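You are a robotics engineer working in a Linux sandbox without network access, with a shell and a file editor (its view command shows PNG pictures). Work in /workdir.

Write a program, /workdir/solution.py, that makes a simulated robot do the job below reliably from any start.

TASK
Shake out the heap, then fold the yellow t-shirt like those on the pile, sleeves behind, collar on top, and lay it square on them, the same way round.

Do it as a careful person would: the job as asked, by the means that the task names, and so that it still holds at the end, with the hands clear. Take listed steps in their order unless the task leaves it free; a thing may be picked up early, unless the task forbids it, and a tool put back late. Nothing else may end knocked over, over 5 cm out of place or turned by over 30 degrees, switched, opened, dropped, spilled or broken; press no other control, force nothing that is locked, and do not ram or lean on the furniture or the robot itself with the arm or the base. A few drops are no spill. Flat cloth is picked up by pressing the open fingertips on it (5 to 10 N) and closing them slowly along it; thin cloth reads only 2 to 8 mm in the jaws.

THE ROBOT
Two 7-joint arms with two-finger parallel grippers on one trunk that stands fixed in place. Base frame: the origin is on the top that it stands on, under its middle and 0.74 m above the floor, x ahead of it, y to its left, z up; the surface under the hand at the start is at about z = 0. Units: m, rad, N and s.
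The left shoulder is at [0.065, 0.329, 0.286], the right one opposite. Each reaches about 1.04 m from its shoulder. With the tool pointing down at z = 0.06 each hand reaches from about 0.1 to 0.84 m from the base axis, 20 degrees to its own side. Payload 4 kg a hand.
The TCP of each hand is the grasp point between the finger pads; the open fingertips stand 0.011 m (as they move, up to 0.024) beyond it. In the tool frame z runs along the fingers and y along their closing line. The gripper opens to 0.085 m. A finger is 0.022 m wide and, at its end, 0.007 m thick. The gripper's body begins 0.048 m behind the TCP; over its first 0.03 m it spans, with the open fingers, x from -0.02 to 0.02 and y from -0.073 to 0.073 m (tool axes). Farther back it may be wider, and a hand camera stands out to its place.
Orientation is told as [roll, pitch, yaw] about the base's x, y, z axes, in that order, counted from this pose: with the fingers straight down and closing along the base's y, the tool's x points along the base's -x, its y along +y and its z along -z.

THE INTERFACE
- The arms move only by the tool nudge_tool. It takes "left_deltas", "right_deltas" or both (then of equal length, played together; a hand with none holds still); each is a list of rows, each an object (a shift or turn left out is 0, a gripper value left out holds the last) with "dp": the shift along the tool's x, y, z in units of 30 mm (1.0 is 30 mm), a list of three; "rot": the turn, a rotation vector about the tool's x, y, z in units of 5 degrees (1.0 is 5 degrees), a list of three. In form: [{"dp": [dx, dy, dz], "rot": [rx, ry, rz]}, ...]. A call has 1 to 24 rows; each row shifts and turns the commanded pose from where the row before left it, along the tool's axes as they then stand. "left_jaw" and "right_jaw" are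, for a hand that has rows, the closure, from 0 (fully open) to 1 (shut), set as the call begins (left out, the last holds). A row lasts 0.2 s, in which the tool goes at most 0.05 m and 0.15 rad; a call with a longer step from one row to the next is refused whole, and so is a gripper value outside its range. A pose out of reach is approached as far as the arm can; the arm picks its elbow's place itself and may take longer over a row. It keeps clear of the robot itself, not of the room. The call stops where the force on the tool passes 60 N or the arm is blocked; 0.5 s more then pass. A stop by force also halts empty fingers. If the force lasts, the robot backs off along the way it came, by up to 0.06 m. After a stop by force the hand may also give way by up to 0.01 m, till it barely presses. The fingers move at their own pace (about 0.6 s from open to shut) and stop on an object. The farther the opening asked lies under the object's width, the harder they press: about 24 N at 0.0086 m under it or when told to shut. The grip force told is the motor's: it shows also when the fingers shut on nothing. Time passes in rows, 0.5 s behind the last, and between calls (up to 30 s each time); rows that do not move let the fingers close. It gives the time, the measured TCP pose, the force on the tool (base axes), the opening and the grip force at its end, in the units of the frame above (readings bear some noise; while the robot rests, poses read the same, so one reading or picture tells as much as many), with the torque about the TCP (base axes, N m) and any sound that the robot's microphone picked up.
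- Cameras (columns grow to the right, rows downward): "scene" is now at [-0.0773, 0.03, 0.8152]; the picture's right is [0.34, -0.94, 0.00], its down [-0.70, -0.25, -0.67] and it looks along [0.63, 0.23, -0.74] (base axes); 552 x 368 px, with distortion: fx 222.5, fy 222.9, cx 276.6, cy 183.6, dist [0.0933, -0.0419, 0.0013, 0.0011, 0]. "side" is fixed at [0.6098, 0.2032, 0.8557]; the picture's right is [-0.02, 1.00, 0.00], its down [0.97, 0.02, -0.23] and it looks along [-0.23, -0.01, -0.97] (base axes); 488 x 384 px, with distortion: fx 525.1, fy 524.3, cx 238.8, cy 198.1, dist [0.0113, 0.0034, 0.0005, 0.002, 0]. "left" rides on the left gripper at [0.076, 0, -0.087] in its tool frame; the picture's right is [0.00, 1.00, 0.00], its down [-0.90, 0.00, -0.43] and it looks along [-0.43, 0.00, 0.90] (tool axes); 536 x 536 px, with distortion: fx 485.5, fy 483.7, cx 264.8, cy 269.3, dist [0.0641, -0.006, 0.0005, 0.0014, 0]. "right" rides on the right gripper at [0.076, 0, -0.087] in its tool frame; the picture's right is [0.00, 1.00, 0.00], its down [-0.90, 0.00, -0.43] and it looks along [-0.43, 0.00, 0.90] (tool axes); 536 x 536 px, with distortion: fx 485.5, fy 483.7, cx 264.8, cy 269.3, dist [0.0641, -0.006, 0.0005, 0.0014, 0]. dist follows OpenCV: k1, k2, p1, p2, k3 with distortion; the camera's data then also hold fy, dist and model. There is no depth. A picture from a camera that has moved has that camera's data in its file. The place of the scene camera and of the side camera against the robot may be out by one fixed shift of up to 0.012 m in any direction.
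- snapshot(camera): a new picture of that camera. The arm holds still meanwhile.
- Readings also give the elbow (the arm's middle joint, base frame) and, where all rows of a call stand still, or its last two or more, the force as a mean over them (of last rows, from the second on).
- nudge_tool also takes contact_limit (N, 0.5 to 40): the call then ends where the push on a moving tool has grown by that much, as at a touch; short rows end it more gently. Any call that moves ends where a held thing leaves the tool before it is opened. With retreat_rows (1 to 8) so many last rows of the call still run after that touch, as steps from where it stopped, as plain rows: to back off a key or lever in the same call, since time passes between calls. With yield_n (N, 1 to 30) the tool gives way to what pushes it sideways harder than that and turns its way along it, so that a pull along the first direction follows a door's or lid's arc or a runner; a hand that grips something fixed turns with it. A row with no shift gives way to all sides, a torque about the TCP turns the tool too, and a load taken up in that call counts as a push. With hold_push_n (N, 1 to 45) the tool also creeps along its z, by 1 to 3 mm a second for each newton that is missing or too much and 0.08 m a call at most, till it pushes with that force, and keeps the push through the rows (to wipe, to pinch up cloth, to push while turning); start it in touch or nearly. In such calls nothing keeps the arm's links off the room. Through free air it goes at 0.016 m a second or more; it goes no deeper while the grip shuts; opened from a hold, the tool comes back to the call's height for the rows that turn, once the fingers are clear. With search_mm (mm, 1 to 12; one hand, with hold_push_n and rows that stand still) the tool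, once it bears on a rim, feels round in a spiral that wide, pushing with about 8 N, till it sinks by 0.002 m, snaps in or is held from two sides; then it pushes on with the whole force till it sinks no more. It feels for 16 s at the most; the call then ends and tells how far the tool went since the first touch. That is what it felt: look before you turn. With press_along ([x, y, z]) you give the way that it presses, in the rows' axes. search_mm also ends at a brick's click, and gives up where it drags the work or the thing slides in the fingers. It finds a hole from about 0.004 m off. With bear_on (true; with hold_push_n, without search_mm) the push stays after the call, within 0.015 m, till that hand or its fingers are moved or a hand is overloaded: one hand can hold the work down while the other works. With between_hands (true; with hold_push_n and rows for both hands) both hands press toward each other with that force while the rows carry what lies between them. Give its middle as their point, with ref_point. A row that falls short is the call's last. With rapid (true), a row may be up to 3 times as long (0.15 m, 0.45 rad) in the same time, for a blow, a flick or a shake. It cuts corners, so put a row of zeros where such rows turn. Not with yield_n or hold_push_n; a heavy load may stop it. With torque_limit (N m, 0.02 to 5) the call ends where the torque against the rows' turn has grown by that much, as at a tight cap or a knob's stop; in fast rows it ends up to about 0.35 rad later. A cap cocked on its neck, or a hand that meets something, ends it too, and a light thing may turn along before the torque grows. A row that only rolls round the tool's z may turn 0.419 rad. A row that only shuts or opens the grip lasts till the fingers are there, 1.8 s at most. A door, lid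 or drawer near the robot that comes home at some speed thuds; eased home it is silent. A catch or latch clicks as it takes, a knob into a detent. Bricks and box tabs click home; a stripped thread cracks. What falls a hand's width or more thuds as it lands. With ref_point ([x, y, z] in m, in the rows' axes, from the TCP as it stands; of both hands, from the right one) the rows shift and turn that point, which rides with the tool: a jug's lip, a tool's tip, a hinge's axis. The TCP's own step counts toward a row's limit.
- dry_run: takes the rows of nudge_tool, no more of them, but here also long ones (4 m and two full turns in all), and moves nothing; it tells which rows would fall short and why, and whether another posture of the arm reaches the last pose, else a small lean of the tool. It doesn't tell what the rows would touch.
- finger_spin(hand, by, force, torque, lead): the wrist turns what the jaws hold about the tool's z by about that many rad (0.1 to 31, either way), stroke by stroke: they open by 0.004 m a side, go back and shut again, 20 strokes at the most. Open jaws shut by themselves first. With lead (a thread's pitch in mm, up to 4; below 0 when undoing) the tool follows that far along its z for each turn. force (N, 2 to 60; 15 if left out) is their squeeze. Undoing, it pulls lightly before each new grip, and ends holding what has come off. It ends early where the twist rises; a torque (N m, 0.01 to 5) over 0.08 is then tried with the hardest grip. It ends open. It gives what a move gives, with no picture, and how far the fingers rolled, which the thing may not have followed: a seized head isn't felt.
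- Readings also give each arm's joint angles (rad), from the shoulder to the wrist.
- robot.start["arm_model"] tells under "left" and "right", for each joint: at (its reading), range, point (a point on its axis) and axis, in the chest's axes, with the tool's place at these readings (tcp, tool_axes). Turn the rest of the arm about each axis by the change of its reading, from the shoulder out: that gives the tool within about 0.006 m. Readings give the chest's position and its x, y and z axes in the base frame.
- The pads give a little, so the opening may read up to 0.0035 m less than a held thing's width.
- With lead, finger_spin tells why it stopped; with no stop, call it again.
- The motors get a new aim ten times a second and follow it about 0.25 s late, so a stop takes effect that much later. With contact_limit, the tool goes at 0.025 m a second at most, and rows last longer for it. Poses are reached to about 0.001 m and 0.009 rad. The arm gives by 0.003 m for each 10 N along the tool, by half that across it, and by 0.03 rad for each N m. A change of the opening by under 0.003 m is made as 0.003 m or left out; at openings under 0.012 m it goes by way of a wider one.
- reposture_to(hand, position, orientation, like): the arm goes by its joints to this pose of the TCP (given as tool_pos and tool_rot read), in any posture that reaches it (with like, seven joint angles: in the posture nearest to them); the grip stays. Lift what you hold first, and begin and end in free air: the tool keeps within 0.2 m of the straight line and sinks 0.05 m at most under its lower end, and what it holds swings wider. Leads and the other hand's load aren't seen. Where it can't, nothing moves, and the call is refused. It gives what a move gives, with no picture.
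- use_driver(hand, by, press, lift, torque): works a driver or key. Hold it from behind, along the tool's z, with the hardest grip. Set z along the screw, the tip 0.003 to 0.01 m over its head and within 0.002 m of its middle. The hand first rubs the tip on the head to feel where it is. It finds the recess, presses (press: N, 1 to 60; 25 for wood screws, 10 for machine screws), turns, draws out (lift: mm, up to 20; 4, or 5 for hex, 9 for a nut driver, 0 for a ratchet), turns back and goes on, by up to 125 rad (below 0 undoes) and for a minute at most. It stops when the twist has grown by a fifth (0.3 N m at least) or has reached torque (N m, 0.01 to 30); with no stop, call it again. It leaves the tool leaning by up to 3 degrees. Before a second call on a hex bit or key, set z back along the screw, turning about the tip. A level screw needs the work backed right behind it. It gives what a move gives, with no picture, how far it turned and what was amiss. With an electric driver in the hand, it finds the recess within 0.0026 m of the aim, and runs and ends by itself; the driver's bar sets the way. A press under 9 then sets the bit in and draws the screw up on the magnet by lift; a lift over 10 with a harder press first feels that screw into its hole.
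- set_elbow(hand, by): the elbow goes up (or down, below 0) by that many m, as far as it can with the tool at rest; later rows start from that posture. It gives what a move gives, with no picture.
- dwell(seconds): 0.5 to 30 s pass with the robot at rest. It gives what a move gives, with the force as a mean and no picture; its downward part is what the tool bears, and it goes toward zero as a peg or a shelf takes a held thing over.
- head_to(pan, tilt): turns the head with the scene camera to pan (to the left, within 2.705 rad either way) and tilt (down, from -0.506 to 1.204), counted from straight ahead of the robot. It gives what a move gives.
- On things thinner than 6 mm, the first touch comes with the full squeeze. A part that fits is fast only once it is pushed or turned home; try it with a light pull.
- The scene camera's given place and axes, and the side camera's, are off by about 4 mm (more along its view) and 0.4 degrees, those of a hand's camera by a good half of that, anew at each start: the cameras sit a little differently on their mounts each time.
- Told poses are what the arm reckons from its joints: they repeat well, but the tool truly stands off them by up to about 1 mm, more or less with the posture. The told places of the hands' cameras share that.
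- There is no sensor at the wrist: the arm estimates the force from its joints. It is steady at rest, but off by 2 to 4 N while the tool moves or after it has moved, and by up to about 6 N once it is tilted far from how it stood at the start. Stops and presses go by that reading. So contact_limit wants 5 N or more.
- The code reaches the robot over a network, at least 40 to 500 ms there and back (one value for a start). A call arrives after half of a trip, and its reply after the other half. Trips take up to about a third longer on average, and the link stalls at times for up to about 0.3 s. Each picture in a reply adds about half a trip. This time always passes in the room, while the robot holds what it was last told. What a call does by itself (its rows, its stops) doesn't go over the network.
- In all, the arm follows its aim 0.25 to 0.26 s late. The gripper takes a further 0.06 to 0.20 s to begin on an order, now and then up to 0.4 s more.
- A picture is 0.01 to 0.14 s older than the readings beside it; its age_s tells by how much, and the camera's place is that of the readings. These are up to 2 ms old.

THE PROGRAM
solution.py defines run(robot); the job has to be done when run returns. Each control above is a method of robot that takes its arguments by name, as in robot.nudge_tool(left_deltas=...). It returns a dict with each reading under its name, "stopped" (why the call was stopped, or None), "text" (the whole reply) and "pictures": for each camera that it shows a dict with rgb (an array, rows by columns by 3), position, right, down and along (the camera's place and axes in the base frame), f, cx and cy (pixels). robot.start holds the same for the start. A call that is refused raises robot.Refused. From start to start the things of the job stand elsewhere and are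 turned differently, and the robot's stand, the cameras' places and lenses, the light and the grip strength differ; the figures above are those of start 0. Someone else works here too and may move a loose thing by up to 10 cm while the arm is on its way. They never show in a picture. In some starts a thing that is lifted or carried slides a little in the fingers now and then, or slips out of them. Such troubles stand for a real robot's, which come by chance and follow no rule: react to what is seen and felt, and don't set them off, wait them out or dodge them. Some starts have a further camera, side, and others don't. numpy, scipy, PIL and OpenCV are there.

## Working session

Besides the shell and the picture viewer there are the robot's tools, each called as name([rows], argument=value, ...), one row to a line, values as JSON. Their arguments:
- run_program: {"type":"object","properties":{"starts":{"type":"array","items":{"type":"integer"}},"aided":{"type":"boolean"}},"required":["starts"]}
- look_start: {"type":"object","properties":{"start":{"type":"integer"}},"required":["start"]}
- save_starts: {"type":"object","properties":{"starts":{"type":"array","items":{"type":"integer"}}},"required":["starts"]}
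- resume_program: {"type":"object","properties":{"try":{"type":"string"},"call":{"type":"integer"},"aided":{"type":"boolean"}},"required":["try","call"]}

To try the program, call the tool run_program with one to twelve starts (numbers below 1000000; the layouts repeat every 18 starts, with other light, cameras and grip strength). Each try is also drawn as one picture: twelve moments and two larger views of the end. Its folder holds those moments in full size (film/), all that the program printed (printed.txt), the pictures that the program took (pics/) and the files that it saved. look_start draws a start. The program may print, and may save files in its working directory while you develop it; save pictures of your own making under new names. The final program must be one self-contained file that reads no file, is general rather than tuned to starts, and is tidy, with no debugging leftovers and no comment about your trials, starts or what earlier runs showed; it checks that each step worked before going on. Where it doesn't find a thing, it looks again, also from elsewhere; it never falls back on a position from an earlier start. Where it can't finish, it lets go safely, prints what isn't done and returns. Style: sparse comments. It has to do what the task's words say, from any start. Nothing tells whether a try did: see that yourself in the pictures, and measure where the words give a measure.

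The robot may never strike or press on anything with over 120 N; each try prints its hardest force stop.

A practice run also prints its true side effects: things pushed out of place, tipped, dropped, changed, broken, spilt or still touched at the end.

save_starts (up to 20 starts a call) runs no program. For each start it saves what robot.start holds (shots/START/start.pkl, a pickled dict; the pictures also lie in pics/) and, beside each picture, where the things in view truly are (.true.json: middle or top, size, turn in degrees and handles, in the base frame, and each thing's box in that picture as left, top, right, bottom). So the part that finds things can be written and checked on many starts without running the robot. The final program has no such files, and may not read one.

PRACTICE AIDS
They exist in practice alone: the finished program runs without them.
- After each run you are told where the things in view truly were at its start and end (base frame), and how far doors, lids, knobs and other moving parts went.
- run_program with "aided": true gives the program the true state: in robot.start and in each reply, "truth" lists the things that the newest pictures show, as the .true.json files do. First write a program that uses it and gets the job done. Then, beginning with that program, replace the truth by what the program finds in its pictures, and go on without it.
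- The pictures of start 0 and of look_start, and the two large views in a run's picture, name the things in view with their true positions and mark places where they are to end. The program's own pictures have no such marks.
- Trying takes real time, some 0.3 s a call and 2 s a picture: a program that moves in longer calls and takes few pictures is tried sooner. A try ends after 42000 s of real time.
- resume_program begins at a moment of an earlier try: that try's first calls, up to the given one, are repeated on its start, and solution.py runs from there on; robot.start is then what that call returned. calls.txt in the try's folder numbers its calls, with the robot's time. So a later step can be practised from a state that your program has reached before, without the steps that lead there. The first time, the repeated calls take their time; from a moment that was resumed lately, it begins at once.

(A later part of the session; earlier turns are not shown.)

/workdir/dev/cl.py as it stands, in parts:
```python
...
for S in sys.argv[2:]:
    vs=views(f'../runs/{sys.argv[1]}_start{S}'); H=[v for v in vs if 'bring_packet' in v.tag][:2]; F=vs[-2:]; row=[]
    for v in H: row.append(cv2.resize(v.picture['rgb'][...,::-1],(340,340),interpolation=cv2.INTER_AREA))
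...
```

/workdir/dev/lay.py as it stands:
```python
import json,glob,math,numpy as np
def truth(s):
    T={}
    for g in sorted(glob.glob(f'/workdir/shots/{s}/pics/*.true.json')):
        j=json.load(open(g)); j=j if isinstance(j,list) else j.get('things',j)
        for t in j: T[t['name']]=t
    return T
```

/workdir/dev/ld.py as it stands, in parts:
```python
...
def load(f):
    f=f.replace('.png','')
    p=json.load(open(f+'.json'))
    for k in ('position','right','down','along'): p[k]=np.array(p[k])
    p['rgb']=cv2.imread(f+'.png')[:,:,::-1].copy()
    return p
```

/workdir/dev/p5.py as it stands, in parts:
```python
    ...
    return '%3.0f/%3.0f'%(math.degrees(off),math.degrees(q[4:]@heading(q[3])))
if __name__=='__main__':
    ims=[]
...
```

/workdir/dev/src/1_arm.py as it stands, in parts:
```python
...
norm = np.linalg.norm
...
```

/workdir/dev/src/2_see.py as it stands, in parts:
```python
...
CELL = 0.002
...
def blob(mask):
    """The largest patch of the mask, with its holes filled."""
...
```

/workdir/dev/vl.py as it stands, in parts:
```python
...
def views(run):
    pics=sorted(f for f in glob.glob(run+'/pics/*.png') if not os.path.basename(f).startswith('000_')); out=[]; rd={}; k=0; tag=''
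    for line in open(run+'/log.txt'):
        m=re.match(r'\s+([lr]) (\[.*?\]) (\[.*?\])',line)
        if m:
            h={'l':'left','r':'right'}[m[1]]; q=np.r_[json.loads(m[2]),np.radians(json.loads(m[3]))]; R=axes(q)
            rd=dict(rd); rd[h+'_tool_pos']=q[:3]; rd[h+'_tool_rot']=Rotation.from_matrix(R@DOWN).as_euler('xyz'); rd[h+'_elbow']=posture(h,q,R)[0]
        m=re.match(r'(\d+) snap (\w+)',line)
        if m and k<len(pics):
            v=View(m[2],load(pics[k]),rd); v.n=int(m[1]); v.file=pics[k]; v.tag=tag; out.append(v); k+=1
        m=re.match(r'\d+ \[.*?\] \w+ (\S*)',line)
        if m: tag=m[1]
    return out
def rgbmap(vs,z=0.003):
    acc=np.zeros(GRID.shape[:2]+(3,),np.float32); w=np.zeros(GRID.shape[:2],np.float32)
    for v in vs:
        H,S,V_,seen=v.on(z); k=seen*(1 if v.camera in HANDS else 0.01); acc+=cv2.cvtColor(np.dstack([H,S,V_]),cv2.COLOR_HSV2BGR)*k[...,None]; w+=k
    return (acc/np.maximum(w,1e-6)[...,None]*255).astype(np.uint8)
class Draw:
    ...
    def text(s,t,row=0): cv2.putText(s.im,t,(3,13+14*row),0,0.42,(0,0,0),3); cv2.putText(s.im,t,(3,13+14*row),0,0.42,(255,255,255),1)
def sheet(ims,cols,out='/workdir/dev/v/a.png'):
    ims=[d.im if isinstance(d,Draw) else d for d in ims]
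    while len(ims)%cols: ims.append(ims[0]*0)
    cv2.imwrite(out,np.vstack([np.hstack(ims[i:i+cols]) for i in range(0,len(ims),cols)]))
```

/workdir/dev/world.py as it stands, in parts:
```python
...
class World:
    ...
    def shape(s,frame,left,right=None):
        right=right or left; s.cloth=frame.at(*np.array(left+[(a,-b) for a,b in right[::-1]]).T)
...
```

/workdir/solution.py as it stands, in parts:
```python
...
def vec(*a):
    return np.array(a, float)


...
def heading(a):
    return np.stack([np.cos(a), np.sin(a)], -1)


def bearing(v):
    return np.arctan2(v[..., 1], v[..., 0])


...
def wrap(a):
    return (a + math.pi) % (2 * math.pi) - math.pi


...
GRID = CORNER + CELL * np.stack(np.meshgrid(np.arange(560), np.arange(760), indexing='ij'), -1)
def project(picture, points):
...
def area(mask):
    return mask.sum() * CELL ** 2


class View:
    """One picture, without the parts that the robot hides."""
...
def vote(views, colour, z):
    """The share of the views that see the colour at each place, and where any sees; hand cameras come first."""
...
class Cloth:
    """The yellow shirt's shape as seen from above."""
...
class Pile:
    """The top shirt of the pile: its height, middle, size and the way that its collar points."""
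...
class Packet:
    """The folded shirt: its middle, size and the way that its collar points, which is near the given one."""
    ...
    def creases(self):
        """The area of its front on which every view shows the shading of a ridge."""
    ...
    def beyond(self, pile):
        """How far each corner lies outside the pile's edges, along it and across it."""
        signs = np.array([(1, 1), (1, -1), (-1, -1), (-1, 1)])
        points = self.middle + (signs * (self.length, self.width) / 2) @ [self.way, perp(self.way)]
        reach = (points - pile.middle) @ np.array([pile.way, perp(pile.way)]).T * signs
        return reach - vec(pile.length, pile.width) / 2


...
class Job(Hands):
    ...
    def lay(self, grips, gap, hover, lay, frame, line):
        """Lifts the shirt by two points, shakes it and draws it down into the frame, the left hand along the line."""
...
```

run_program(starts=[360,361,362,364,365,366,370,371,372,373,374,375])

```text
start 360: the program ran to its end; ended at 262 s after 125 calls; force stops 0; side effects: none; picture: runs/018_start360/film.png
truly, at the start (base frame, m): yellow t-shirt middle [0.596, 0.236, 0.032], its own corners (two of the hem, then the upper outer ends) [[0.518, 0.221, 0.001], [0.588, 0.239, 0.001], [0.659, 0.146, 0.001], [0.53, 0.305, 0.001]], the middle of its top edge [0.682, 0.226, 0.005], 21% lying open; folded blue t-shirt middle [0.349, -0.026, 0.041], turned -63.0 degrees; folded red t-shirt middle [0.352, -0.033, 0.02], turned -65.0 degrees; washing board middle [0.351, -0.028, 0.005], turned -64.0 degrees; purple towel middle [0.598, 0.523, 0.016], its own corners [[0.53, 0.397, 0.001], [0.693, 0.419, 0.012], [0.653, 0.626, 0.001], [0.509, 0.628, 0.001]], 29% lying open
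truly, at the end (base frame, m): yellow t-shirt middle [0.341, -0.029, 0.064], its own corners (two of the hem, then the upper outer ends) [[0.401, 0.045, 0.06], [0.423, -0.018, 0.061], [0.376, -0.068, 0.06], [0.329, 0.019, 0.068]], the middle of its top edge [0.444, 0.017, 0.053], 30% lying open; purple towel middle [0.598, 0.524, 0.016], its own corners [[0.538, 0.4, 0.001], [0.693, 0.419, 0.012], [0.653, 0.626, 0.001], [0.509, 0.628, 0.001]], 29% lying open

start 361: the program ran to its end; ended at 257 s after 121 calls; force stops 0; side effects: none; picture: runs/018_start361/film.png
truly, at the start (base frame, m): yellow t-shirt middle [0.505, 0.144, 0.032], its own corners (two of the hem, then the upper outer ends) [[0.46, 0.21, 0.001], [0.505, 0.152, 0.001], [0.447, 0.051, 0.001], [0.542, 0.232, 0.001]], the middle of its top edge [0.53, 0.061, 0.005], 20% lying open; purple towel middle [0.722, 0.301, 0.016], its own corners [[0.585, 0.259, 0.001], [0.716, 0.16, 0.012], [0.833, 0.335, 0.001], [0.733, 0.438, 0.001]], 29% lying open; folded blue t-shirt middle [0.195, 0.133, 0.041], turned -115.0 degrees; folded red t-shirt middle [0.195, 0.128, 0.02], turned -116.0 degrees; washing board middle [0.194, 0.131, 0.005], turned -116.0 degrees
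truly, at the end (base frame, m): yellow t-shirt middle [0.189, 0.137, 0.066], its own corners (two of the hem, then the upper outer ends) [[0.279, 0.137, 0.063], [0.239, 0.086, 0.063], [0.185, 0.081, 0.066], [0.209, 0.156, 0.066]], the middle of its top edge [0.291, 0.103, 0.053], 28% lying open
truly, parts that move: noodle machine crank turns from 0 (shut) to 360 (open) degrees: 0 at the start, 0 to 0 on the way, 0 at the end

start 362: the program ran to its end; ended at 257 s after 121 calls; force stops 0; side effects: none; picture: runs/018_start362/film.png
truly, at the start (base frame, m): yellow t-shirt middle [0.588, -0.22, 0.032], its own corners (two of the hem, then the upper outer ends) [[0.577, -0.142, 0.001], [0.591, -0.213, 0.001], [0.495, -0.279, 0.001], [0.66, -0.158, 0.001]], the middle of its top edge [0.574, -0.306, 0.005], 21% lying open; folded blue t-shirt middle [0.296, -0.019, 0.041], turned 156.0 degrees; folded red t-shirt middle [0.295, -0.017, 0.02], turned 154.0 degrees; washing board middle [0.293, -0.019, 0.005], turned 155.0 degrees
truly, at the end (base frame, m): yellow t-shirt middle [0.296, -0.008, 0.066], its own corners (two of the hem, then the upper outer ends) [[0.31, -0.1, 0.07], [0.222, -0.066, 0.062], [0.264, 0.013, 0.064], [0.31, -0.011, 0.057]], the middle of its top edge [0.274, -0.076, 0.054], 25% lying open

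start 364: the program ran to its end; ended at 256 s after 120 calls; force stops 0; side effects: none; picture: runs/018_start364/film.png
truly, at the start (base frame, m): yellow t-shirt middle [0.593, 0.156, 0.032], its own corners (two of the hem, then the upper outer ends) [[0.515, 0.143, 0.001], [0.586, 0.158, 0.001], [0.652, 0.063, 0.001], [0.53, 0.226, 0.001]], the middle of its top edge [0.679, 0.141, 0.005], 21% lying open; folded blue t-shirt middle [0.332, -0.181, 0.041], turned -64.0 degrees; folded red t-shirt middle [0.335, -0.188, 0.02], turned -66.0 degrees; washing board middle [0.333, -0.183, 0.005], turned -65.0 degrees; purple towel middle [0.598, 0.424, 0.016], its own corners [[0.53, 0.297, 0.001], [0.693, 0.319, 0.012], [0.653, 0.526, 0.001], [0.509, 0.528, 0.001]], 29% lying open
truly, at the end (base frame, m): yellow t-shirt middle [0.322, -0.177, 0.065], its own corners (two of the hem, then the upper outer ends) [[0.368, -0.088, 0.068], [0.409, -0.169, 0.068], [0.331, -0.245, 0.061], [0.322, -0.125, 0.067]], the middle of its top edge [0.416, -0.139, 0.053], 27% lying open; purple towel middle [0.598, 0.423, 0.016], its own corners [[0.526, 0.292, 0.001], [0.693, 0.319, 0.012], [0.653, 0.526, 0.001], [0.509, 0.528, 0.001]], 29% lying open; folded blue t-shirt middle [0.332, -0.181, 0.041], turned -64.0 degrees; folded red t-shirt middle [0.335, -0.188, 0.02], turned -66.0 degrees; washing board middle [0.333, -0.183, 0.005], turned -65.0 degrees

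start 365: the program ran to its end; ended at 300 s after 137 calls; force stops 0; side effects: none; picture: runs/018_start365/film.png
truly, at the start (base frame, m): yellow t-shirt middle [0.435, 0.198, 0.032], its own corners (two of the hem, then the upper outer ends) [[0.357, 0.187, 0.001], [0.428, 0.201, 0.001], [0.494, 0.105, 0.001], [0.373, 0.27, 0.001]], the middle of its top edge [0.521, 0.184, 0.005], 20% lying open; purple towel middle [0.498, 0.473, 0.016], its own corners [[0.43, 0.347, 0.001], [0.593, 0.369, 0.012], [0.553, 0.576, 0.001], [0.409, 0.578, 0.001]], 29% lying open; folded blue t-shirt middle [0.224, -0.115, 0.041], turned -103.0 degrees; folded red t-shirt middle [0.223, -0.124, 0.02], turned -104.0 degrees; washing board middle [0.224, -0.118, 0.005], turned -104.0 degrees
truly, at the end (base frame, m): yellow t-shirt middle [0.216, -0.114, 0.065], its own corners (two of the hem, then the upper outer ends) [[0.312, -0.109, 0.058], [0.285, -0.167, 0.072], [0.186, -0.192, 0.064], [0.245, -0.086, 0.059]], the middle of its top edge [0.313, -0.157, 0.053], 27% lying open; purple towel middle [0.498, 0.473, 0.016], its own corners [[0.41, 0.338, 0.001], [0.593, 0.369, 0.012], [0.553, 0.576, 0.001], [0.409, 0.578, 0.001]], 29% lying open

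start 366: the program ran to its end; ended at 256 s after 119 calls; force stops 0; side effects: none; picture: runs/018_start366/film.png
truly, at the start (base frame, m): yellow t-shirt middle [0.563, 0.059, 0.032], its own corners (two of the hem, then the upper outer ends) [[0.484, 0.054, 0.001], [0.556, 0.063, 0.001], [0.613, -0.039, 0.001], [0.507, 0.136, 0.001]], the middle of its top edge [0.647, 0.037, 0.005], 21% lying open; folded blue t-shirt middle [0.333, -0.216, 0.041], turned -77.0 degrees; purple towel middle [0.598, 0.323, 0.016], its own corners [[0.53, 0.197, 0.001], [0.693, 0.219, 0.012], [0.653, 0.426, 0.001], [0.509, 0.428, 0.001]], 29% lying open; folded red t-shirt middle [0.337, -0.214, 0.02], turned -79.0 degrees; washing board middle [0.334, -0.218, 0.005], turned -78.0 degrees
truly, at the end (base frame, m): yellow t-shirt middle [0.318, -0.206, 0.068], its own corners (two of the hem, then the upper outer ends) [[0.396, -0.172, 0.068], [0.348, -0.132, 0.053], [0.341, -0.254, 0.052], [0.332, -0.143, 0.068]], the middle of its top edge [0.427, -0.215, 0.053], 27% lying open; folded blue t-shirt middle [0.333, -0.216, 0.041], turned -77.0 degrees; folded red t-shirt middle [0.337, -0.214, 0.02], turned -79.0 degrees; purple towel middle [0.598, 0.323, 0.016], its own corners [[0.537, 0.189, 0.001], [0.693, 0.219, 0.012], [0.653, 0.426, 0.001], [0.509, 0.428, 0.001]], 29% lying open; washing board middle [0.334, -0.218, 0.005], turned -78.0 degrees
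truly, parts that move: noodle machine crank turns from 0 (shut) to 360 (open) degrees: 0 at the start, 0 to 0 on the way, 0 at the end

start 370: the program ran to its end; ended at 235 s after 118 calls; force stops 0; side effects: none; picture: runs/018_start370/film.png
truly, at the start (base frame, m): yellow t-shirt middle [0.595, 0.055, 0.032], its own corners (two of the hem, then the upper outer ends) [[0.517, 0.068, 0.001], [0.589, 0.06, 0.001], [0.622, -0.052, 0.001], [0.558, 0.142, 0.001]], the middle of its top edge [0.672, 0.015, 0.005], 21% lying open; folded blue t-shirt middle [0.337, -0.235, 0.041], turned -72.0 degrees; folded red t-shirt middle [0.341, -0.236, 0.02], turned -73.0 degrees; purple towel middle [0.598, 0.323, 0.016], its own corners [[0.53, 0.197, 0.001], [0.693, 0.219, 0.012], [0.653, 0.426, 0.001], [0.509, 0.428, 0.001]], 29% lying open; washing board middle [0.338, -0.237, 0.005], turned -73.0 degrees
truly, at the end (base frame, m): yellow t-shirt middle [0.331, -0.234, 0.064], its own corners (two of the hem, then the upper outer ends) [[0.397, -0.2, 0.068], [0.417, -0.247, 0.065], [0.335, -0.232, 0.067], [0.336, -0.174, 0.063]], the middle of its top edge [0.44, -0.214, 0.053], 28% lying open; folded blue t-shirt middle [0.337, -0.235, 0.041], turned -72.0 degrees; folded red t-shirt middle [0.341, -0.236, 0.02], turned -73.0 degrees; washing board middle [0.338, -0.237, 0.005], turned -73.0 degrees; purple towel middle [0.598, 0.323, 0.016], its own corners [[0.521, 0.192, 0.001], [0.693, 0.219, 0.012], [0.653, 0.426, 0.001], [0.509, 0.428, 0.001]], 29% lying open
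truly, parts that move: noodle machine crank turns from 0 (shut) to 360 (open) degrees: 0 at the start, 0 to 0 on the way, 0 at the end

start 371: the program ran to its end; ended at 245 s after 122 calls; force stops 0; side effects: none; picture: runs/018_start371/film.png
truly, at the start (base frame, m): yellow t-shirt middle [0.542, 0.046, 0.032], its own corners (two of the hem, then the upper outer ends) [[0.47, 0.012, 0.001], [0.535, 0.046, 0.001], [0.625, -0.028, 0.001], [0.463, 0.097, 0.001]], the middle of its top edge [0.629, 0.055, 0.005], 20% lying open; folded blue t-shirt middle [0.333, -0.255, 0.041], turned -88.0 degrees; purple towel middle [0.598, 0.323, 0.016], its own corners [[0.53, 0.197, 0.001], [0.693, 0.219, 0.012], [0.653, 0.426, 0.001], [0.509, 0.428, 0.001]], 29% lying open; folded red t-shirt middle [0.337, -0.258, 0.02], turned -89.0 degrees; washing board middle [0.333, -0.257, 0.005], turned -88.0 degrees
truly, at the end (base frame, m): yellow t-shirt middle [0.327, -0.253, 0.064], its own corners (two of the hem, then the upper outer ends) [[0.402, -0.228, 0.061], [0.4, -0.289, 0.066], [0.365, -0.321, 0.061], [0.352, -0.186, 0.06]], the middle of its top edge [0.44, -0.272, 0.053], 28% lying open; folded blue t-shirt middle [0.333, -0.255, 0.041], turned -88.0 degrees; folded red t-shirt middle [0.337, -0.258, 0.02], turned -89.0 degrees; washing board middle [0.333, -0.257, 0.005], turned -88.0 degrees; purple towel middle [0.597, 0.323, 0.016], its own corners [[0.484, 0.188, 0.001], [0.693, 0.219, 0.012], [0.653, 0.426, 0.001], [0.509, 0.428, 0.001]], 30% lying open
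truly, parts that move: noodle machine crank turns from 0 (shut) to 360 (open) degrees: 0 at the start, 0 to 0 on the way, 0 at the end

start 372: the program ran to its end; ended at 331 s after 148 calls; force stops 0; side effects: none; picture: runs/018_start372/film.png
truly, at the start (base frame, m): yellow t-shirt middle [0.619, 0.149, 0.032], its own corners (two of the hem, then the upper outer ends) [[0.54, 0.149, 0.001], [0.613, 0.153, 0.001], [0.664, 0.048, 0.001], [0.568, 0.229, 0.001]], the middle of its top edge [0.702, 0.122, 0.005], 21% lying open; folded blue t-shirt middle [0.325, -0.081, 0.041], turned -109.0 degrees; folded red t-shirt middle [0.324, -0.085, 0.02], turned -111.0 degrees; washing board middle [0.325, -0.083, 0.005], turned -110.0 degrees; purple towel middle [0.598, 0.424, 0.016], its own corners [[0.53, 0.297, 0.001], [0.693, 0.319, 0.012], [0.653, 0.526, 0.001], [0.509, 0.528, 0.001]], 29% lying open
truly, at the end (base frame, m): yellow t-shirt middle [0.322, -0.076, 0.065], its own corners (two of the hem, then the upper outer ends) [[0.436, -0.047, 0.063], [0.331, -0.191, 0.068], [0.308, -0.12, 0.071], [0.347, -0.022, 0.066]], the middle of its top edge [0.41, -0.126, 0.053], 27% lying open; purple towel middle [0.597, 0.423, 0.015], its own corners [[0.503, 0.283, 0.001], [0.693, 0.319, 0.012], [0.653, 0.526, 0.001], [0.509, 0.528, 0.001]], 30% lying open

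start 373: the program ran to its end; ended at 260 s after 121 calls; force stops 0; side effects: none; picture: runs/018_start373/film.png
truly, at the start (base frame, m): yellow t-shirt middle [0.584, 0.171, 0.032], its own corners (two of the hem, then the upper outer ends) [[0.505, 0.177, 0.001], [0.578, 0.175, 0.001], [0.62, 0.066, 0.001], [0.54, 0.254, 0.001]], the middle of its top edge [0.664, 0.137, 0.005], 21% lying open; folded blue t-shirt middle [0.357, -0.164, 0.041], turned -59.0 degrees; folded red t-shirt middle [0.36, -0.172, 0.02], turned -61.0 degrees; washing board middle [0.358, -0.167, 0.005], turned -60.0 degrees; purple towel middle [0.598, 0.423, 0.016], its own corners [[0.53, 0.297, 0.001], [0.693, 0.319, 0.012], [0.653, 0.526, 0.001], [0.509, 0.528, 0.001]], 29% lying open
truly, at the end (base frame, m): yellow t-shirt middle [0.349, -0.166, 0.065], its own corners (two of the hem, then the upper outer ends) [[0.411, -0.09, 0.071], [0.43, -0.141, 0.067], [0.395, -0.188, 0.061], [0.33, -0.127, 0.065]], the middle of its top edge [0.43, -0.11, 0.055], 27% lying open; purple towel middle [0.598, 0.424, 0.016], its own corners [[0.531, 0.298, 0.001], [0.693, 0.319, 0.012], [0.653, 0.526, 0.001], [0.509, 0.528, 0.001]], 29% lying open; folded blue t-shirt middle [0.357, -0.164, 0.041], turned -59.0 degrees; folded red t-shirt middle [0.36, -0.172, 0.02], turned -61.0 degrees; washing board middle [0.358, -0.167, 0.005], turned -60.0 degrees

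start 374: the program ran to its end; ended at 755 s after 335 calls; force stops 0; side effects: none; picture: runs/018_start374/film.png
truly, at the start (base frame, m): yellow t-shirt middle [0.479, 0.248, 0.032], its own corners (two of the hem, then the upper outer ends) [[0.402, 0.228, 0.001], [0.472, 0.25, 0.001], [0.546, 0.16, 0.001], [0.411, 0.313, 0.001]], the middle of its top edge [0.566, 0.241, 0.005], 20% lying open; folded blue t-shirt middle [0.223, -0.025, 0.041], turned -87.0 degrees; folded red t-shirt middle [0.228, -0.027, 0.02], turned -88.0 degrees; washing board middle [0.224, -0.027, 0.005], turned -87.0 degrees; purple towel middle [0.498, 0.523, 0.016], its own corners [[0.43, 0.397, 0.001], [0.593, 0.419, 0.012], [0.553, 0.626, 0.001], [0.409, 0.628, 0.001]], 29% lying open
truly, at the end (base frame, m): yellow t-shirt middle [0.219, -0.028, 0.064], its own corners (two of the hem, then the upper outer ends) [[0.291, 0.041, 0.062], [0.299, -0.063, 0.063], [0.239, -0.041, 0.059], [0.252, 0.025, 0.067]], the middle of its top edge [0.33, -0.036, 0.053], 29% lying open; purple towel middle [0.496, 0.524, 0.015], its own corners [[0.359, 0.411, 0.001], [0.602, 0.422, 0.01], [0.553, 0.626, 0.001], [0.409, 0.628, 0.001]], 32% lying open

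start 375: the program ran to its end; ended at 288 s after 120 calls; force stops 0; side effects: none; picture: runs/018_start375/film.png
truly, at the start (base frame, m): yellow t-shirt middle [0.576, 0.07, 0.032], its own corners (two of the hem, then the upper outer ends) [[0.498, 0.061, 0.001], [0.569, 0.073, 0.001], [0.631, -0.025, 0.001], [0.517, 0.144, 0.001]], the middle of its top edge [0.662, 0.052, 0.005], 21% lying open; folded blue t-shirt middle [0.37, -0.275, 0.041], turned -65.0 degrees; folded red t-shirt middle [0.373, -0.282, 0.02], turned -66.0 degrees; washing board middle [0.371, -0.277, 0.005], turned -66.0 degrees; purple towel middle [0.598, 0.323, 0.016], its own corners [[0.53, 0.197, 0.001], [0.693, 0.219, 0.012], [0.653, 0.426, 0.001], [0.509, 0.428, 0.001]], 29% lying open
truly, at the end (base frame, m): yellow t-shirt middle [0.361, -0.276, 0.063], its own corners (two of the hem, then the upper outer ends) [[0.416, -0.204, 0.065], [0.449, -0.285, 0.062], [0.37, -0.292, 0.057], [0.376, -0.216, 0.06]], the middle of its top edge [0.471, -0.236, 0.057], 31% lying open; folded blue t-shirt middle [0.37, -0.275, 0.041], turned -65.0 degrees; folded red t-shirt middle [0.373, -0.282, 0.02], turned -66.0 degrees; noodle machine crank middle [0.424, 0.844, 0.187], turned to 0.0 degrees (shut 0.0, open 360.0); washing board middle [0.371, -0.277, 0.005], turned -66.0 degrees; purple towel middle [0.598, 0.323, 0.016], its own corners [[0.51, 0.188, 0.001], [0.693, 0.219, 0.012], [0.653, 0.426, 0.001], [0.509, 0.428, 0.001]], 29% lying open
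truly, parts that move: noodle machine crank turns from 0 (shut) to 360 (open) degrees: 0 at the start, 0 to 0 on the way, 0 at the end
```

```bash
cd /workdir/dev; md5sum ../solution.py; ls -la --time-style=full-iso ../runs/018_start374/pics | tail -2 | cut -c30-; cat ../runs/018_*/printed.txt; cat ld.py; cat > fe.py <<'EOF'
# runs without a log: python3 fe.py RUN starts -> flat/strip/packet/final sheet and measures
from vl import *
def bare(f):
    p=load(f); v=View.__new__(View); v.camera=f.split('_')[-1][:-4]; v.picture=p; v.maps={}; v.n=int(os.path.basename(f)[:3]); v.file=f
    r,c=p['rgb'].shape[:2]; v.clear=np.zeros((r,c),np.uint8); v.clear[2:-2,2:-2]=1
    y,x=(np.mgrid[:r,:c]-vec(p['cy'],p['cx'])[:,None,None])/p['f']; v.clear[(y>0.12)&(np.abs(x)>0.32)]=0
    return v
def pairs(run):
    fs=[f for f in sorted(glob.glob(run+'/pics/*.png')) if '/000_' not in f and 'scene' not in f]; out=[]
    for a,b in zip(fs,fs[1:]):
        if a.endswith('left.png') and b.endswith('right.png') and all(json.load(open(x[:-3]+'json'))['position'][2]>0.405 for x in (a,b)): out.append([bare(a),bare(b)])
    return out
ALL=np.ones(GRID.shape[:2],bool)
def truepile(S):
    b=lay.truth(int(S)%18)['folded blue t-shirt']; P=Pile.__new__(Pile); P.middle=np.array(b['centre'][:2]); P.way=heading(math.radians(b['yaw']+90)); P.top,P.length,P.width=0.052,0.229,0.189
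    return P
if __name__=='__main__':
    px=int(os.environ.get('PX',300)); ims=[]
    for S in sys.argv[2:]:
        Ls=pairs(f'../runs/{sys.argv[1]}_start{S}'); T=truepile(S); L=Ls[-1]
        P=[Pile(x) for x in Ls[::-1][1:4] if x[0].picture['position'][2]<0.55 and abs(x[0].picture['position'][2]-0.5)*abs(x[0].picture['position'][2]-0.42)<1e-3 and area(vote(x,blue,0.044)[0]>0.4)>0.025][0]
        K=Packet(Cloth(L,ALL,P.top+0.015),P.way)
        print(S,'size %.0f x %.0f (pile seen %.0f x %.0f) fill %.2f turn %+.1f crease %.1f'%(K.length*1e3,K.width*1e3,P.length*1e3,P.width*1e3,K.cloth.area/K.length/K.width,math.degrees(wrap(bearing(K.way)-bearing(T.way))),K.creases()*1e4),'corners vs seen pile',(K.beyond(P)*1e3).round().astype(int).tolist(),'worst vs true %.0f'%(np.abs(K.beyond(T)).max()*1e3))
        for v in L:
            u,w=project(v.picture,vec(*T.middle,0.06))[0].astype(int); im=np.pad(v.picture['rgb'][...,::-1],((200,200),(200,200),(0,0)))[w+60:w+340,u+60:u+340]
            im=cv2.resize(im,(px,px),interpolation=cv2.INTER_CUBIC); cv2.putText(im,S,(3,18),0,0.6,(0,0,0),2); ims.append(im)
    sheet(ims,4)
EOF
python3 fe.py 018 360 361 362 364 365 366
```

```text
62206fc0fce24435cad7cd902e2697da  ../solution.py
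77 1970-01-01 00:00:00.000000000 +0000 381_right.json
86 1970-01-01 00:00:00.000000000 +0000 381_right.png
import json,cv2,numpy as np
def load(f):
    f=f.replace('.png','')
    p=json.load(open(f+'.json'))
    for k in ('position','right','down','along'): p[k]=np.array(p[k])
    p['rgb']=cv2.imread(f+'.png')[:,:,::-1].copy()
    return p
360 size 226 x 199 (pile seen 214 x 183) fill 0.92 turn -0.4 crease 0.9 corners vs seen pile [[10, 7], [10, 8], [3, 8], [3, 7]] worst vs true 7
361 size 230 x 197 (pile seen 217 x 182) fill 0.87 turn +5.7 crease 1.2 corners vs seen pile [[1, 18], [15, -3], [-3, 14], [11, 0]] worst vs true 17
362 size 204 x 199 (pile seen 225 x 186) fill 0.90 turn +2.2 crease 0.3 corners vs seen pile [[-20, 5], [-17, 8], [-4, 11], [-1, 2]] worst vs true 24
364 size 217 x 192 (pile seen 217 x 188) fill 0.90 turn +0.9 crease 2.4 corners vs seen pile [[2, 8], [3, -4], [-4, -3], [-3, 7]] worst vs true 13
365 size 222 x 192 (pile seen 221 x 190) fill 0.90 turn -3.7 crease 2.9 corners vs seen pile [[6, -3], [-6, 5], [7, -10], [-6, 12]] worst vs true 11
366 size 227 x 203 (pile seen 219 x 186) fill 0.84 turn -6.1 crease 0.0 corners vs seen pile [[16, -3], [-7, 19], [14, -6], [-8, 22]] worst vs true 20
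```

View /workdir/dev/v/a.png

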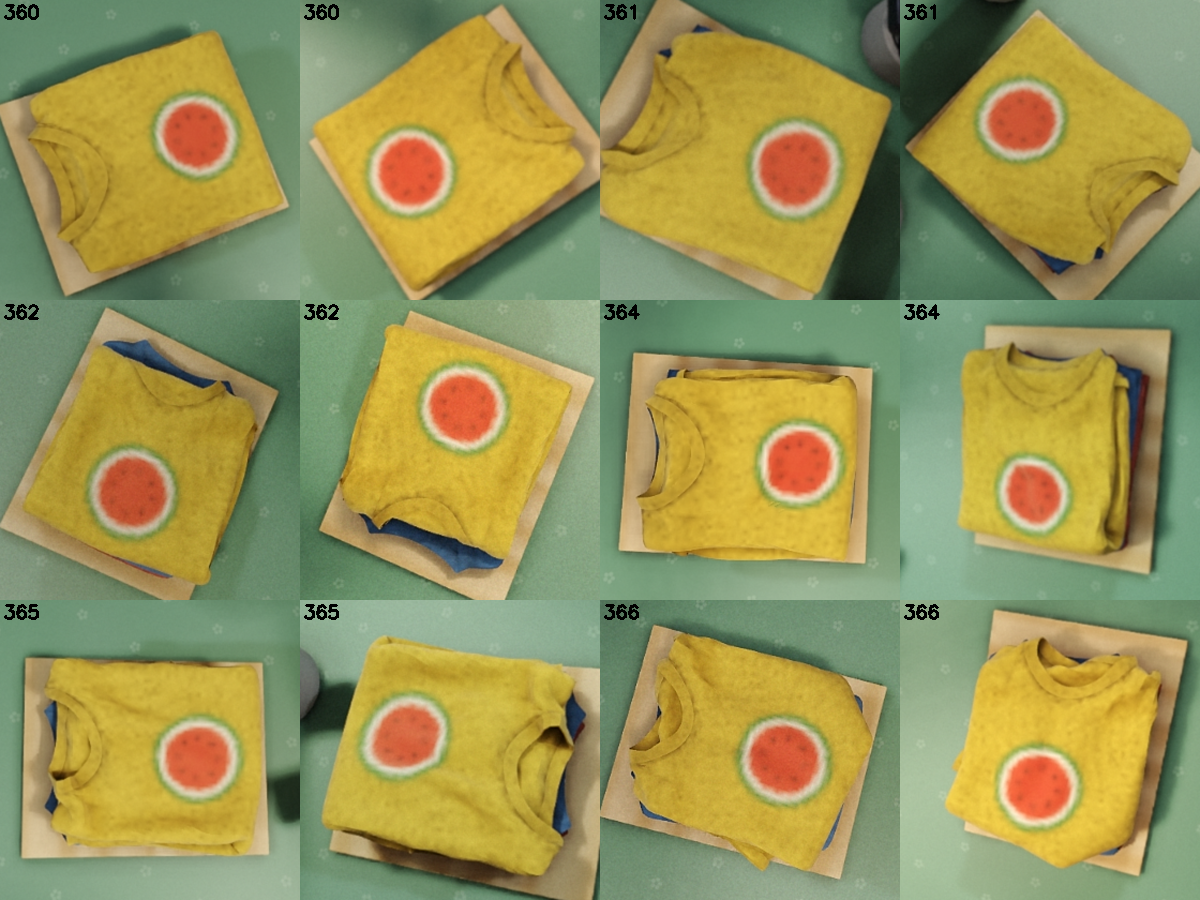

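```bash
cd /workdir/dev; python3 fe.py 018 370 371 372 373 374 375
```

```text
370 size 223 x 190 (pile seen 216 x 187) fill 0.92 turn -2.5 crease 0.8 corners vs seen pile [[13, -5], [3, 8], [3, -3], [-7, 6]] worst vs true 13
371 size 230 x 195 (pile seen 220 x 185) fill 0.92 turn -3.1 crease 1.5 corners vs seen pile [[14, 0], [6, 10], [4, 0], [-4, 10]] worst vs true 13
372 size 206 x 205 (pile seen 219 x 185) fill 0.87 turn -1.7 crease 0.0 corners vs seen pile [[1, 8], [-6, 12], [-7, 5], [-14, 15]] worst vs true 16
373 size 211 x 190 (pile seen 218 x 186) fill 0.95 turn +2.2 crease 0.8 corners vs seen pile [[-9, 8], [-3, -4], [-5, 3], [1, 1]] worst vs true 18
374 size 223 x 200 (pile seen 216 x 182) fill 0.91 turn +1.6 crease 2.8 corners vs seen pile [[8, 10], [11, 8], [-4, 11], [-1, 7]] worst vs true 12
375 size 233 x 206 (pile seen 216 x 187) fill 0.90 turn -1.5 crease 0.8 corners vs seen pile [[16, 6], [10, 13], [6, 7], [1, 12]] worst vs true 14
```

View /workdir/dev/v/a.png

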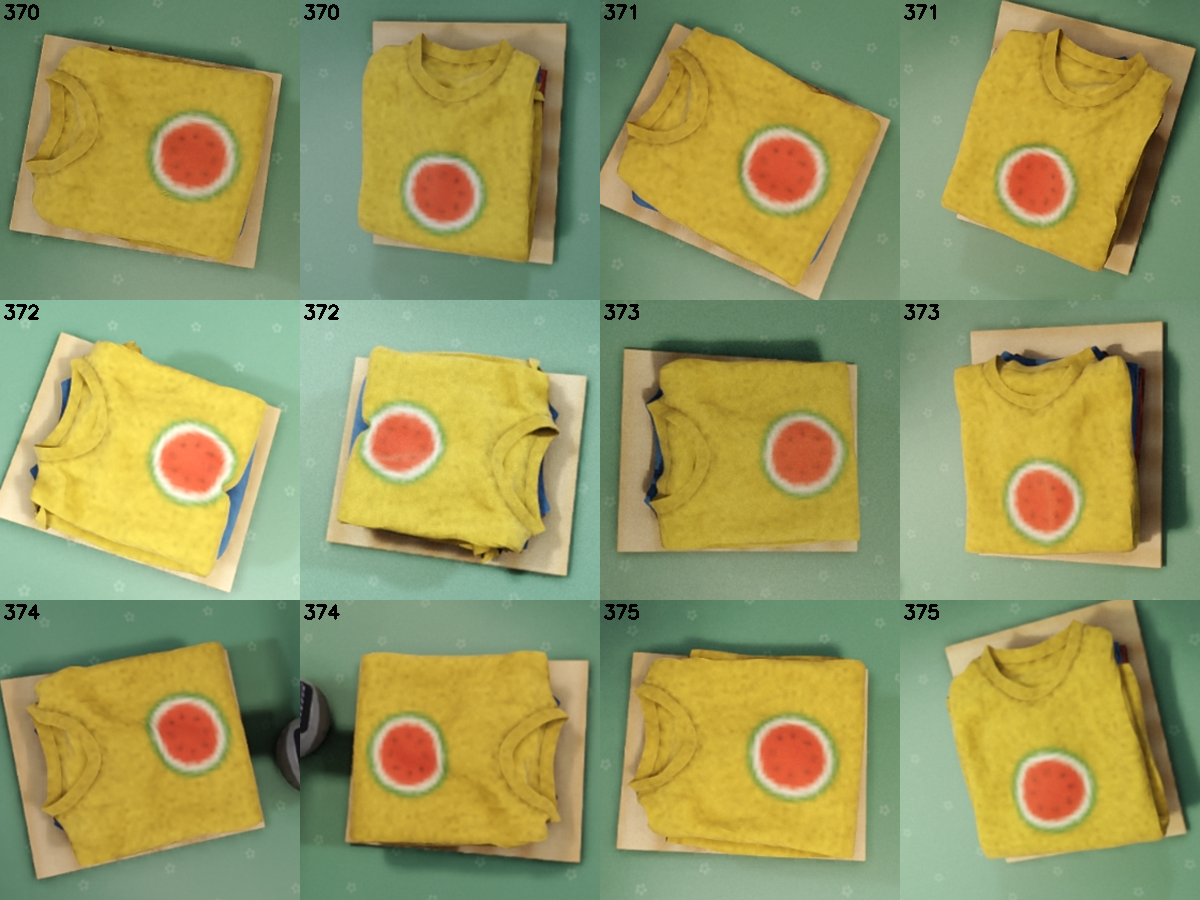

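```bash
cd /workdir/dev; cat > fs.py <<'EOF'
# all looks of log-less runs: python3 fs.py RUN start[:first] ...
from fe import *
px=int(os.environ.get('PX',180)); ims=[]; cols=int(os.environ.get('COLS',8))
for a in sys.argv[2:]:
    S,_,k=a.partition(':'); T=truepile(S); row=[]
    for L in pairs(f'../runs/{sys.argv[1]}_start{S}')[int(k or 0):]:
        m=blob(vote(L,yellow,0.005)[0]>0.5); A=area(m); c=GRID[m].mean(0) if m.any() else T.middle
        half=0.3 if A>0.1 else 0.26 if A>0.06 else 0.17; z=0.065 if norm(c-T.middle)<0.07 else 0.008
        d=Draw(rgbmap(L,z),c,half,(px+.5)*CELL/2/half); d.text(f'{S} #{L[0].n}'); row.append(d.im[:px,:px])
    ims+=row+[row[0]*0]*(-len(row)%cols)
sheet(ims,cols)
EOF
python3 fs.py 018 374:2
```

```text
(no output)
```

View /workdir/dev/v/a.png

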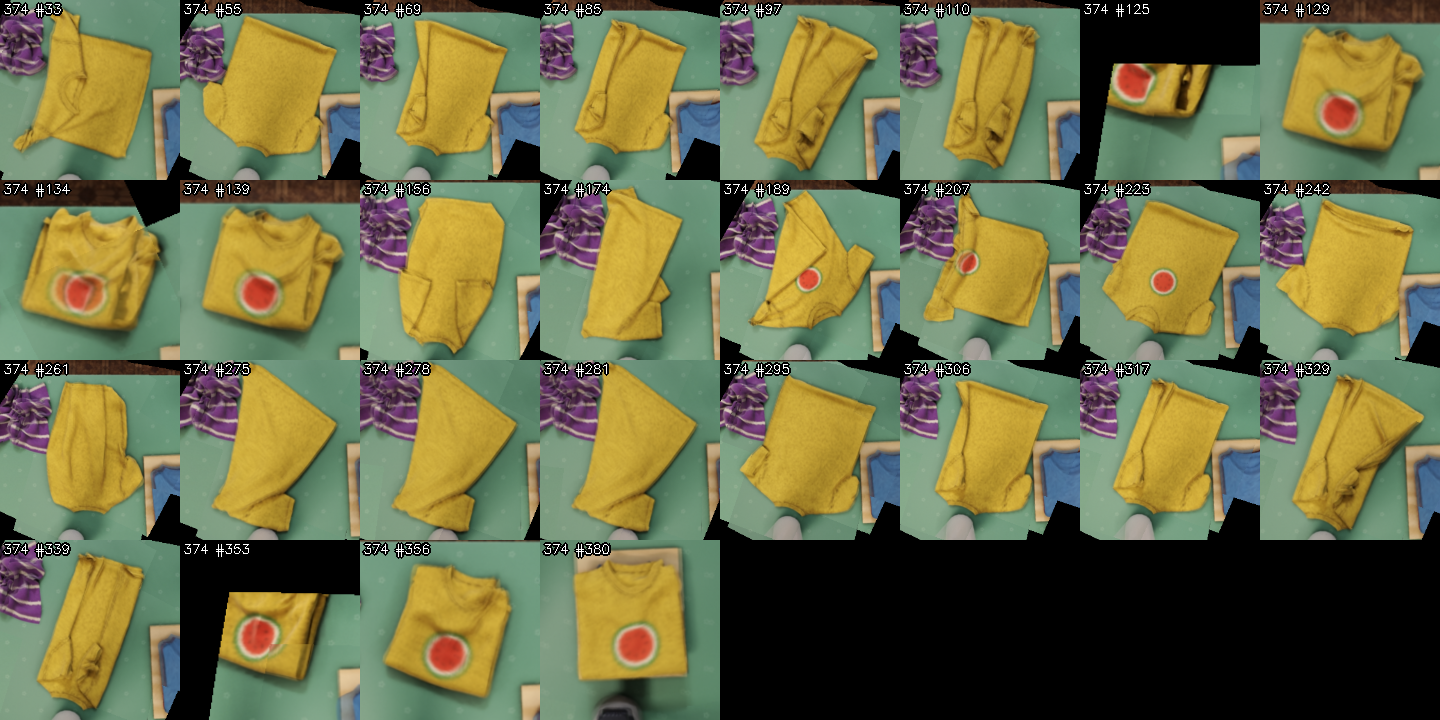

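```bash
cd /workdir/dev; cat > fs2.py <<'EOF'
# strip, packets on table, hanging pictures and final of log-less runs
from fe import *
px=240; ims=[]
for S in sys.argv[2:]:
    run=f'../runs/{sys.argv[1]}_start{S}'; T=truepile(S); row=[]; Ls=pairs(run); keep=[]
    for L in Ls[3:]:
        m=blob(vote(L,yellow,0.005)[0]>0.5); A=area(m); c=GRID[m].mean(0) if m.any() else T.middle
        if abs(L[0].picture['position'][2]-0.5)<0.01 and area(vote(L,blue,0.044)[0]>0.4)>0.03 and A<0.03 : continue
        keep.append((L,A,c))
    i=max(j for j,k in enumerate(keep) if k[1]>0.06)
    for L,A,c in [keep[i]]+[k for k in keep[i+1:] if k[1]>0.03][-4:]:
        half=0.26 if A>0.06 else 0.17; z=0.065 if norm(c-T.middle)<0.07 else 0.012
        d=Draw(rgbmap(L,z),c,half,(px+.5)*CELL/2/half); d.text(f'{S} #{L[0].n}'); row.append(d.im[:px,:px])
    fs=[f for f in sorted(glob.glob(run+'/pics/*.png')) if 'scene' not in f][-4:-2]
    row+=[cv2.resize(cv2.imread(f),(px,px),interpolation=cv2.INTER_AREA) for f in fs]
    ims+=row[-6:]+[row[0]*0]*(6-len(row))
sheet(ims,6)
EOF
python3 fs2.py 018 362 366 372 365 361 373; cat ../runs/018_start366/calls.txt | tail -30 | tr '\n' ';'
```

```text
90 198.8 s nudge_tool;91 202.4 s reposture_to;92 202.6 s snapshot;93 202.9 s snapshot;94 209.4 s nudge_tool;95 209.6 s snapshot;96 209.9 s snapshot;97 214.2 s nudge_tool;98 216.6 s set_elbow;99 216.8 s snapshot;100 217.2 s snapshot;101 219.7 s nudge_tool;102 221.4 s nudge_tool;103 224.6 s nudge_tool;104 226.7 s nudge_tool;105 231.3 s nudge_tool;106 231.5 s snapshot;107 231.9 s snapshot;108 235.4 s nudge_tool;109 238.3 s nudge_tool;110 241.3 s nudge_tool;111 242.8 s nudge_tool;112 244.2 s nudge_tool;113 246.1 s nudge_tool;114 247.6 s nudge_tool;115 248.8 s nudge_tool;116 251.6 s nudge_tool;117 251.8 s snapshot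;118 252.1 s snapshot;119 255.6 s nudge_tool;
```

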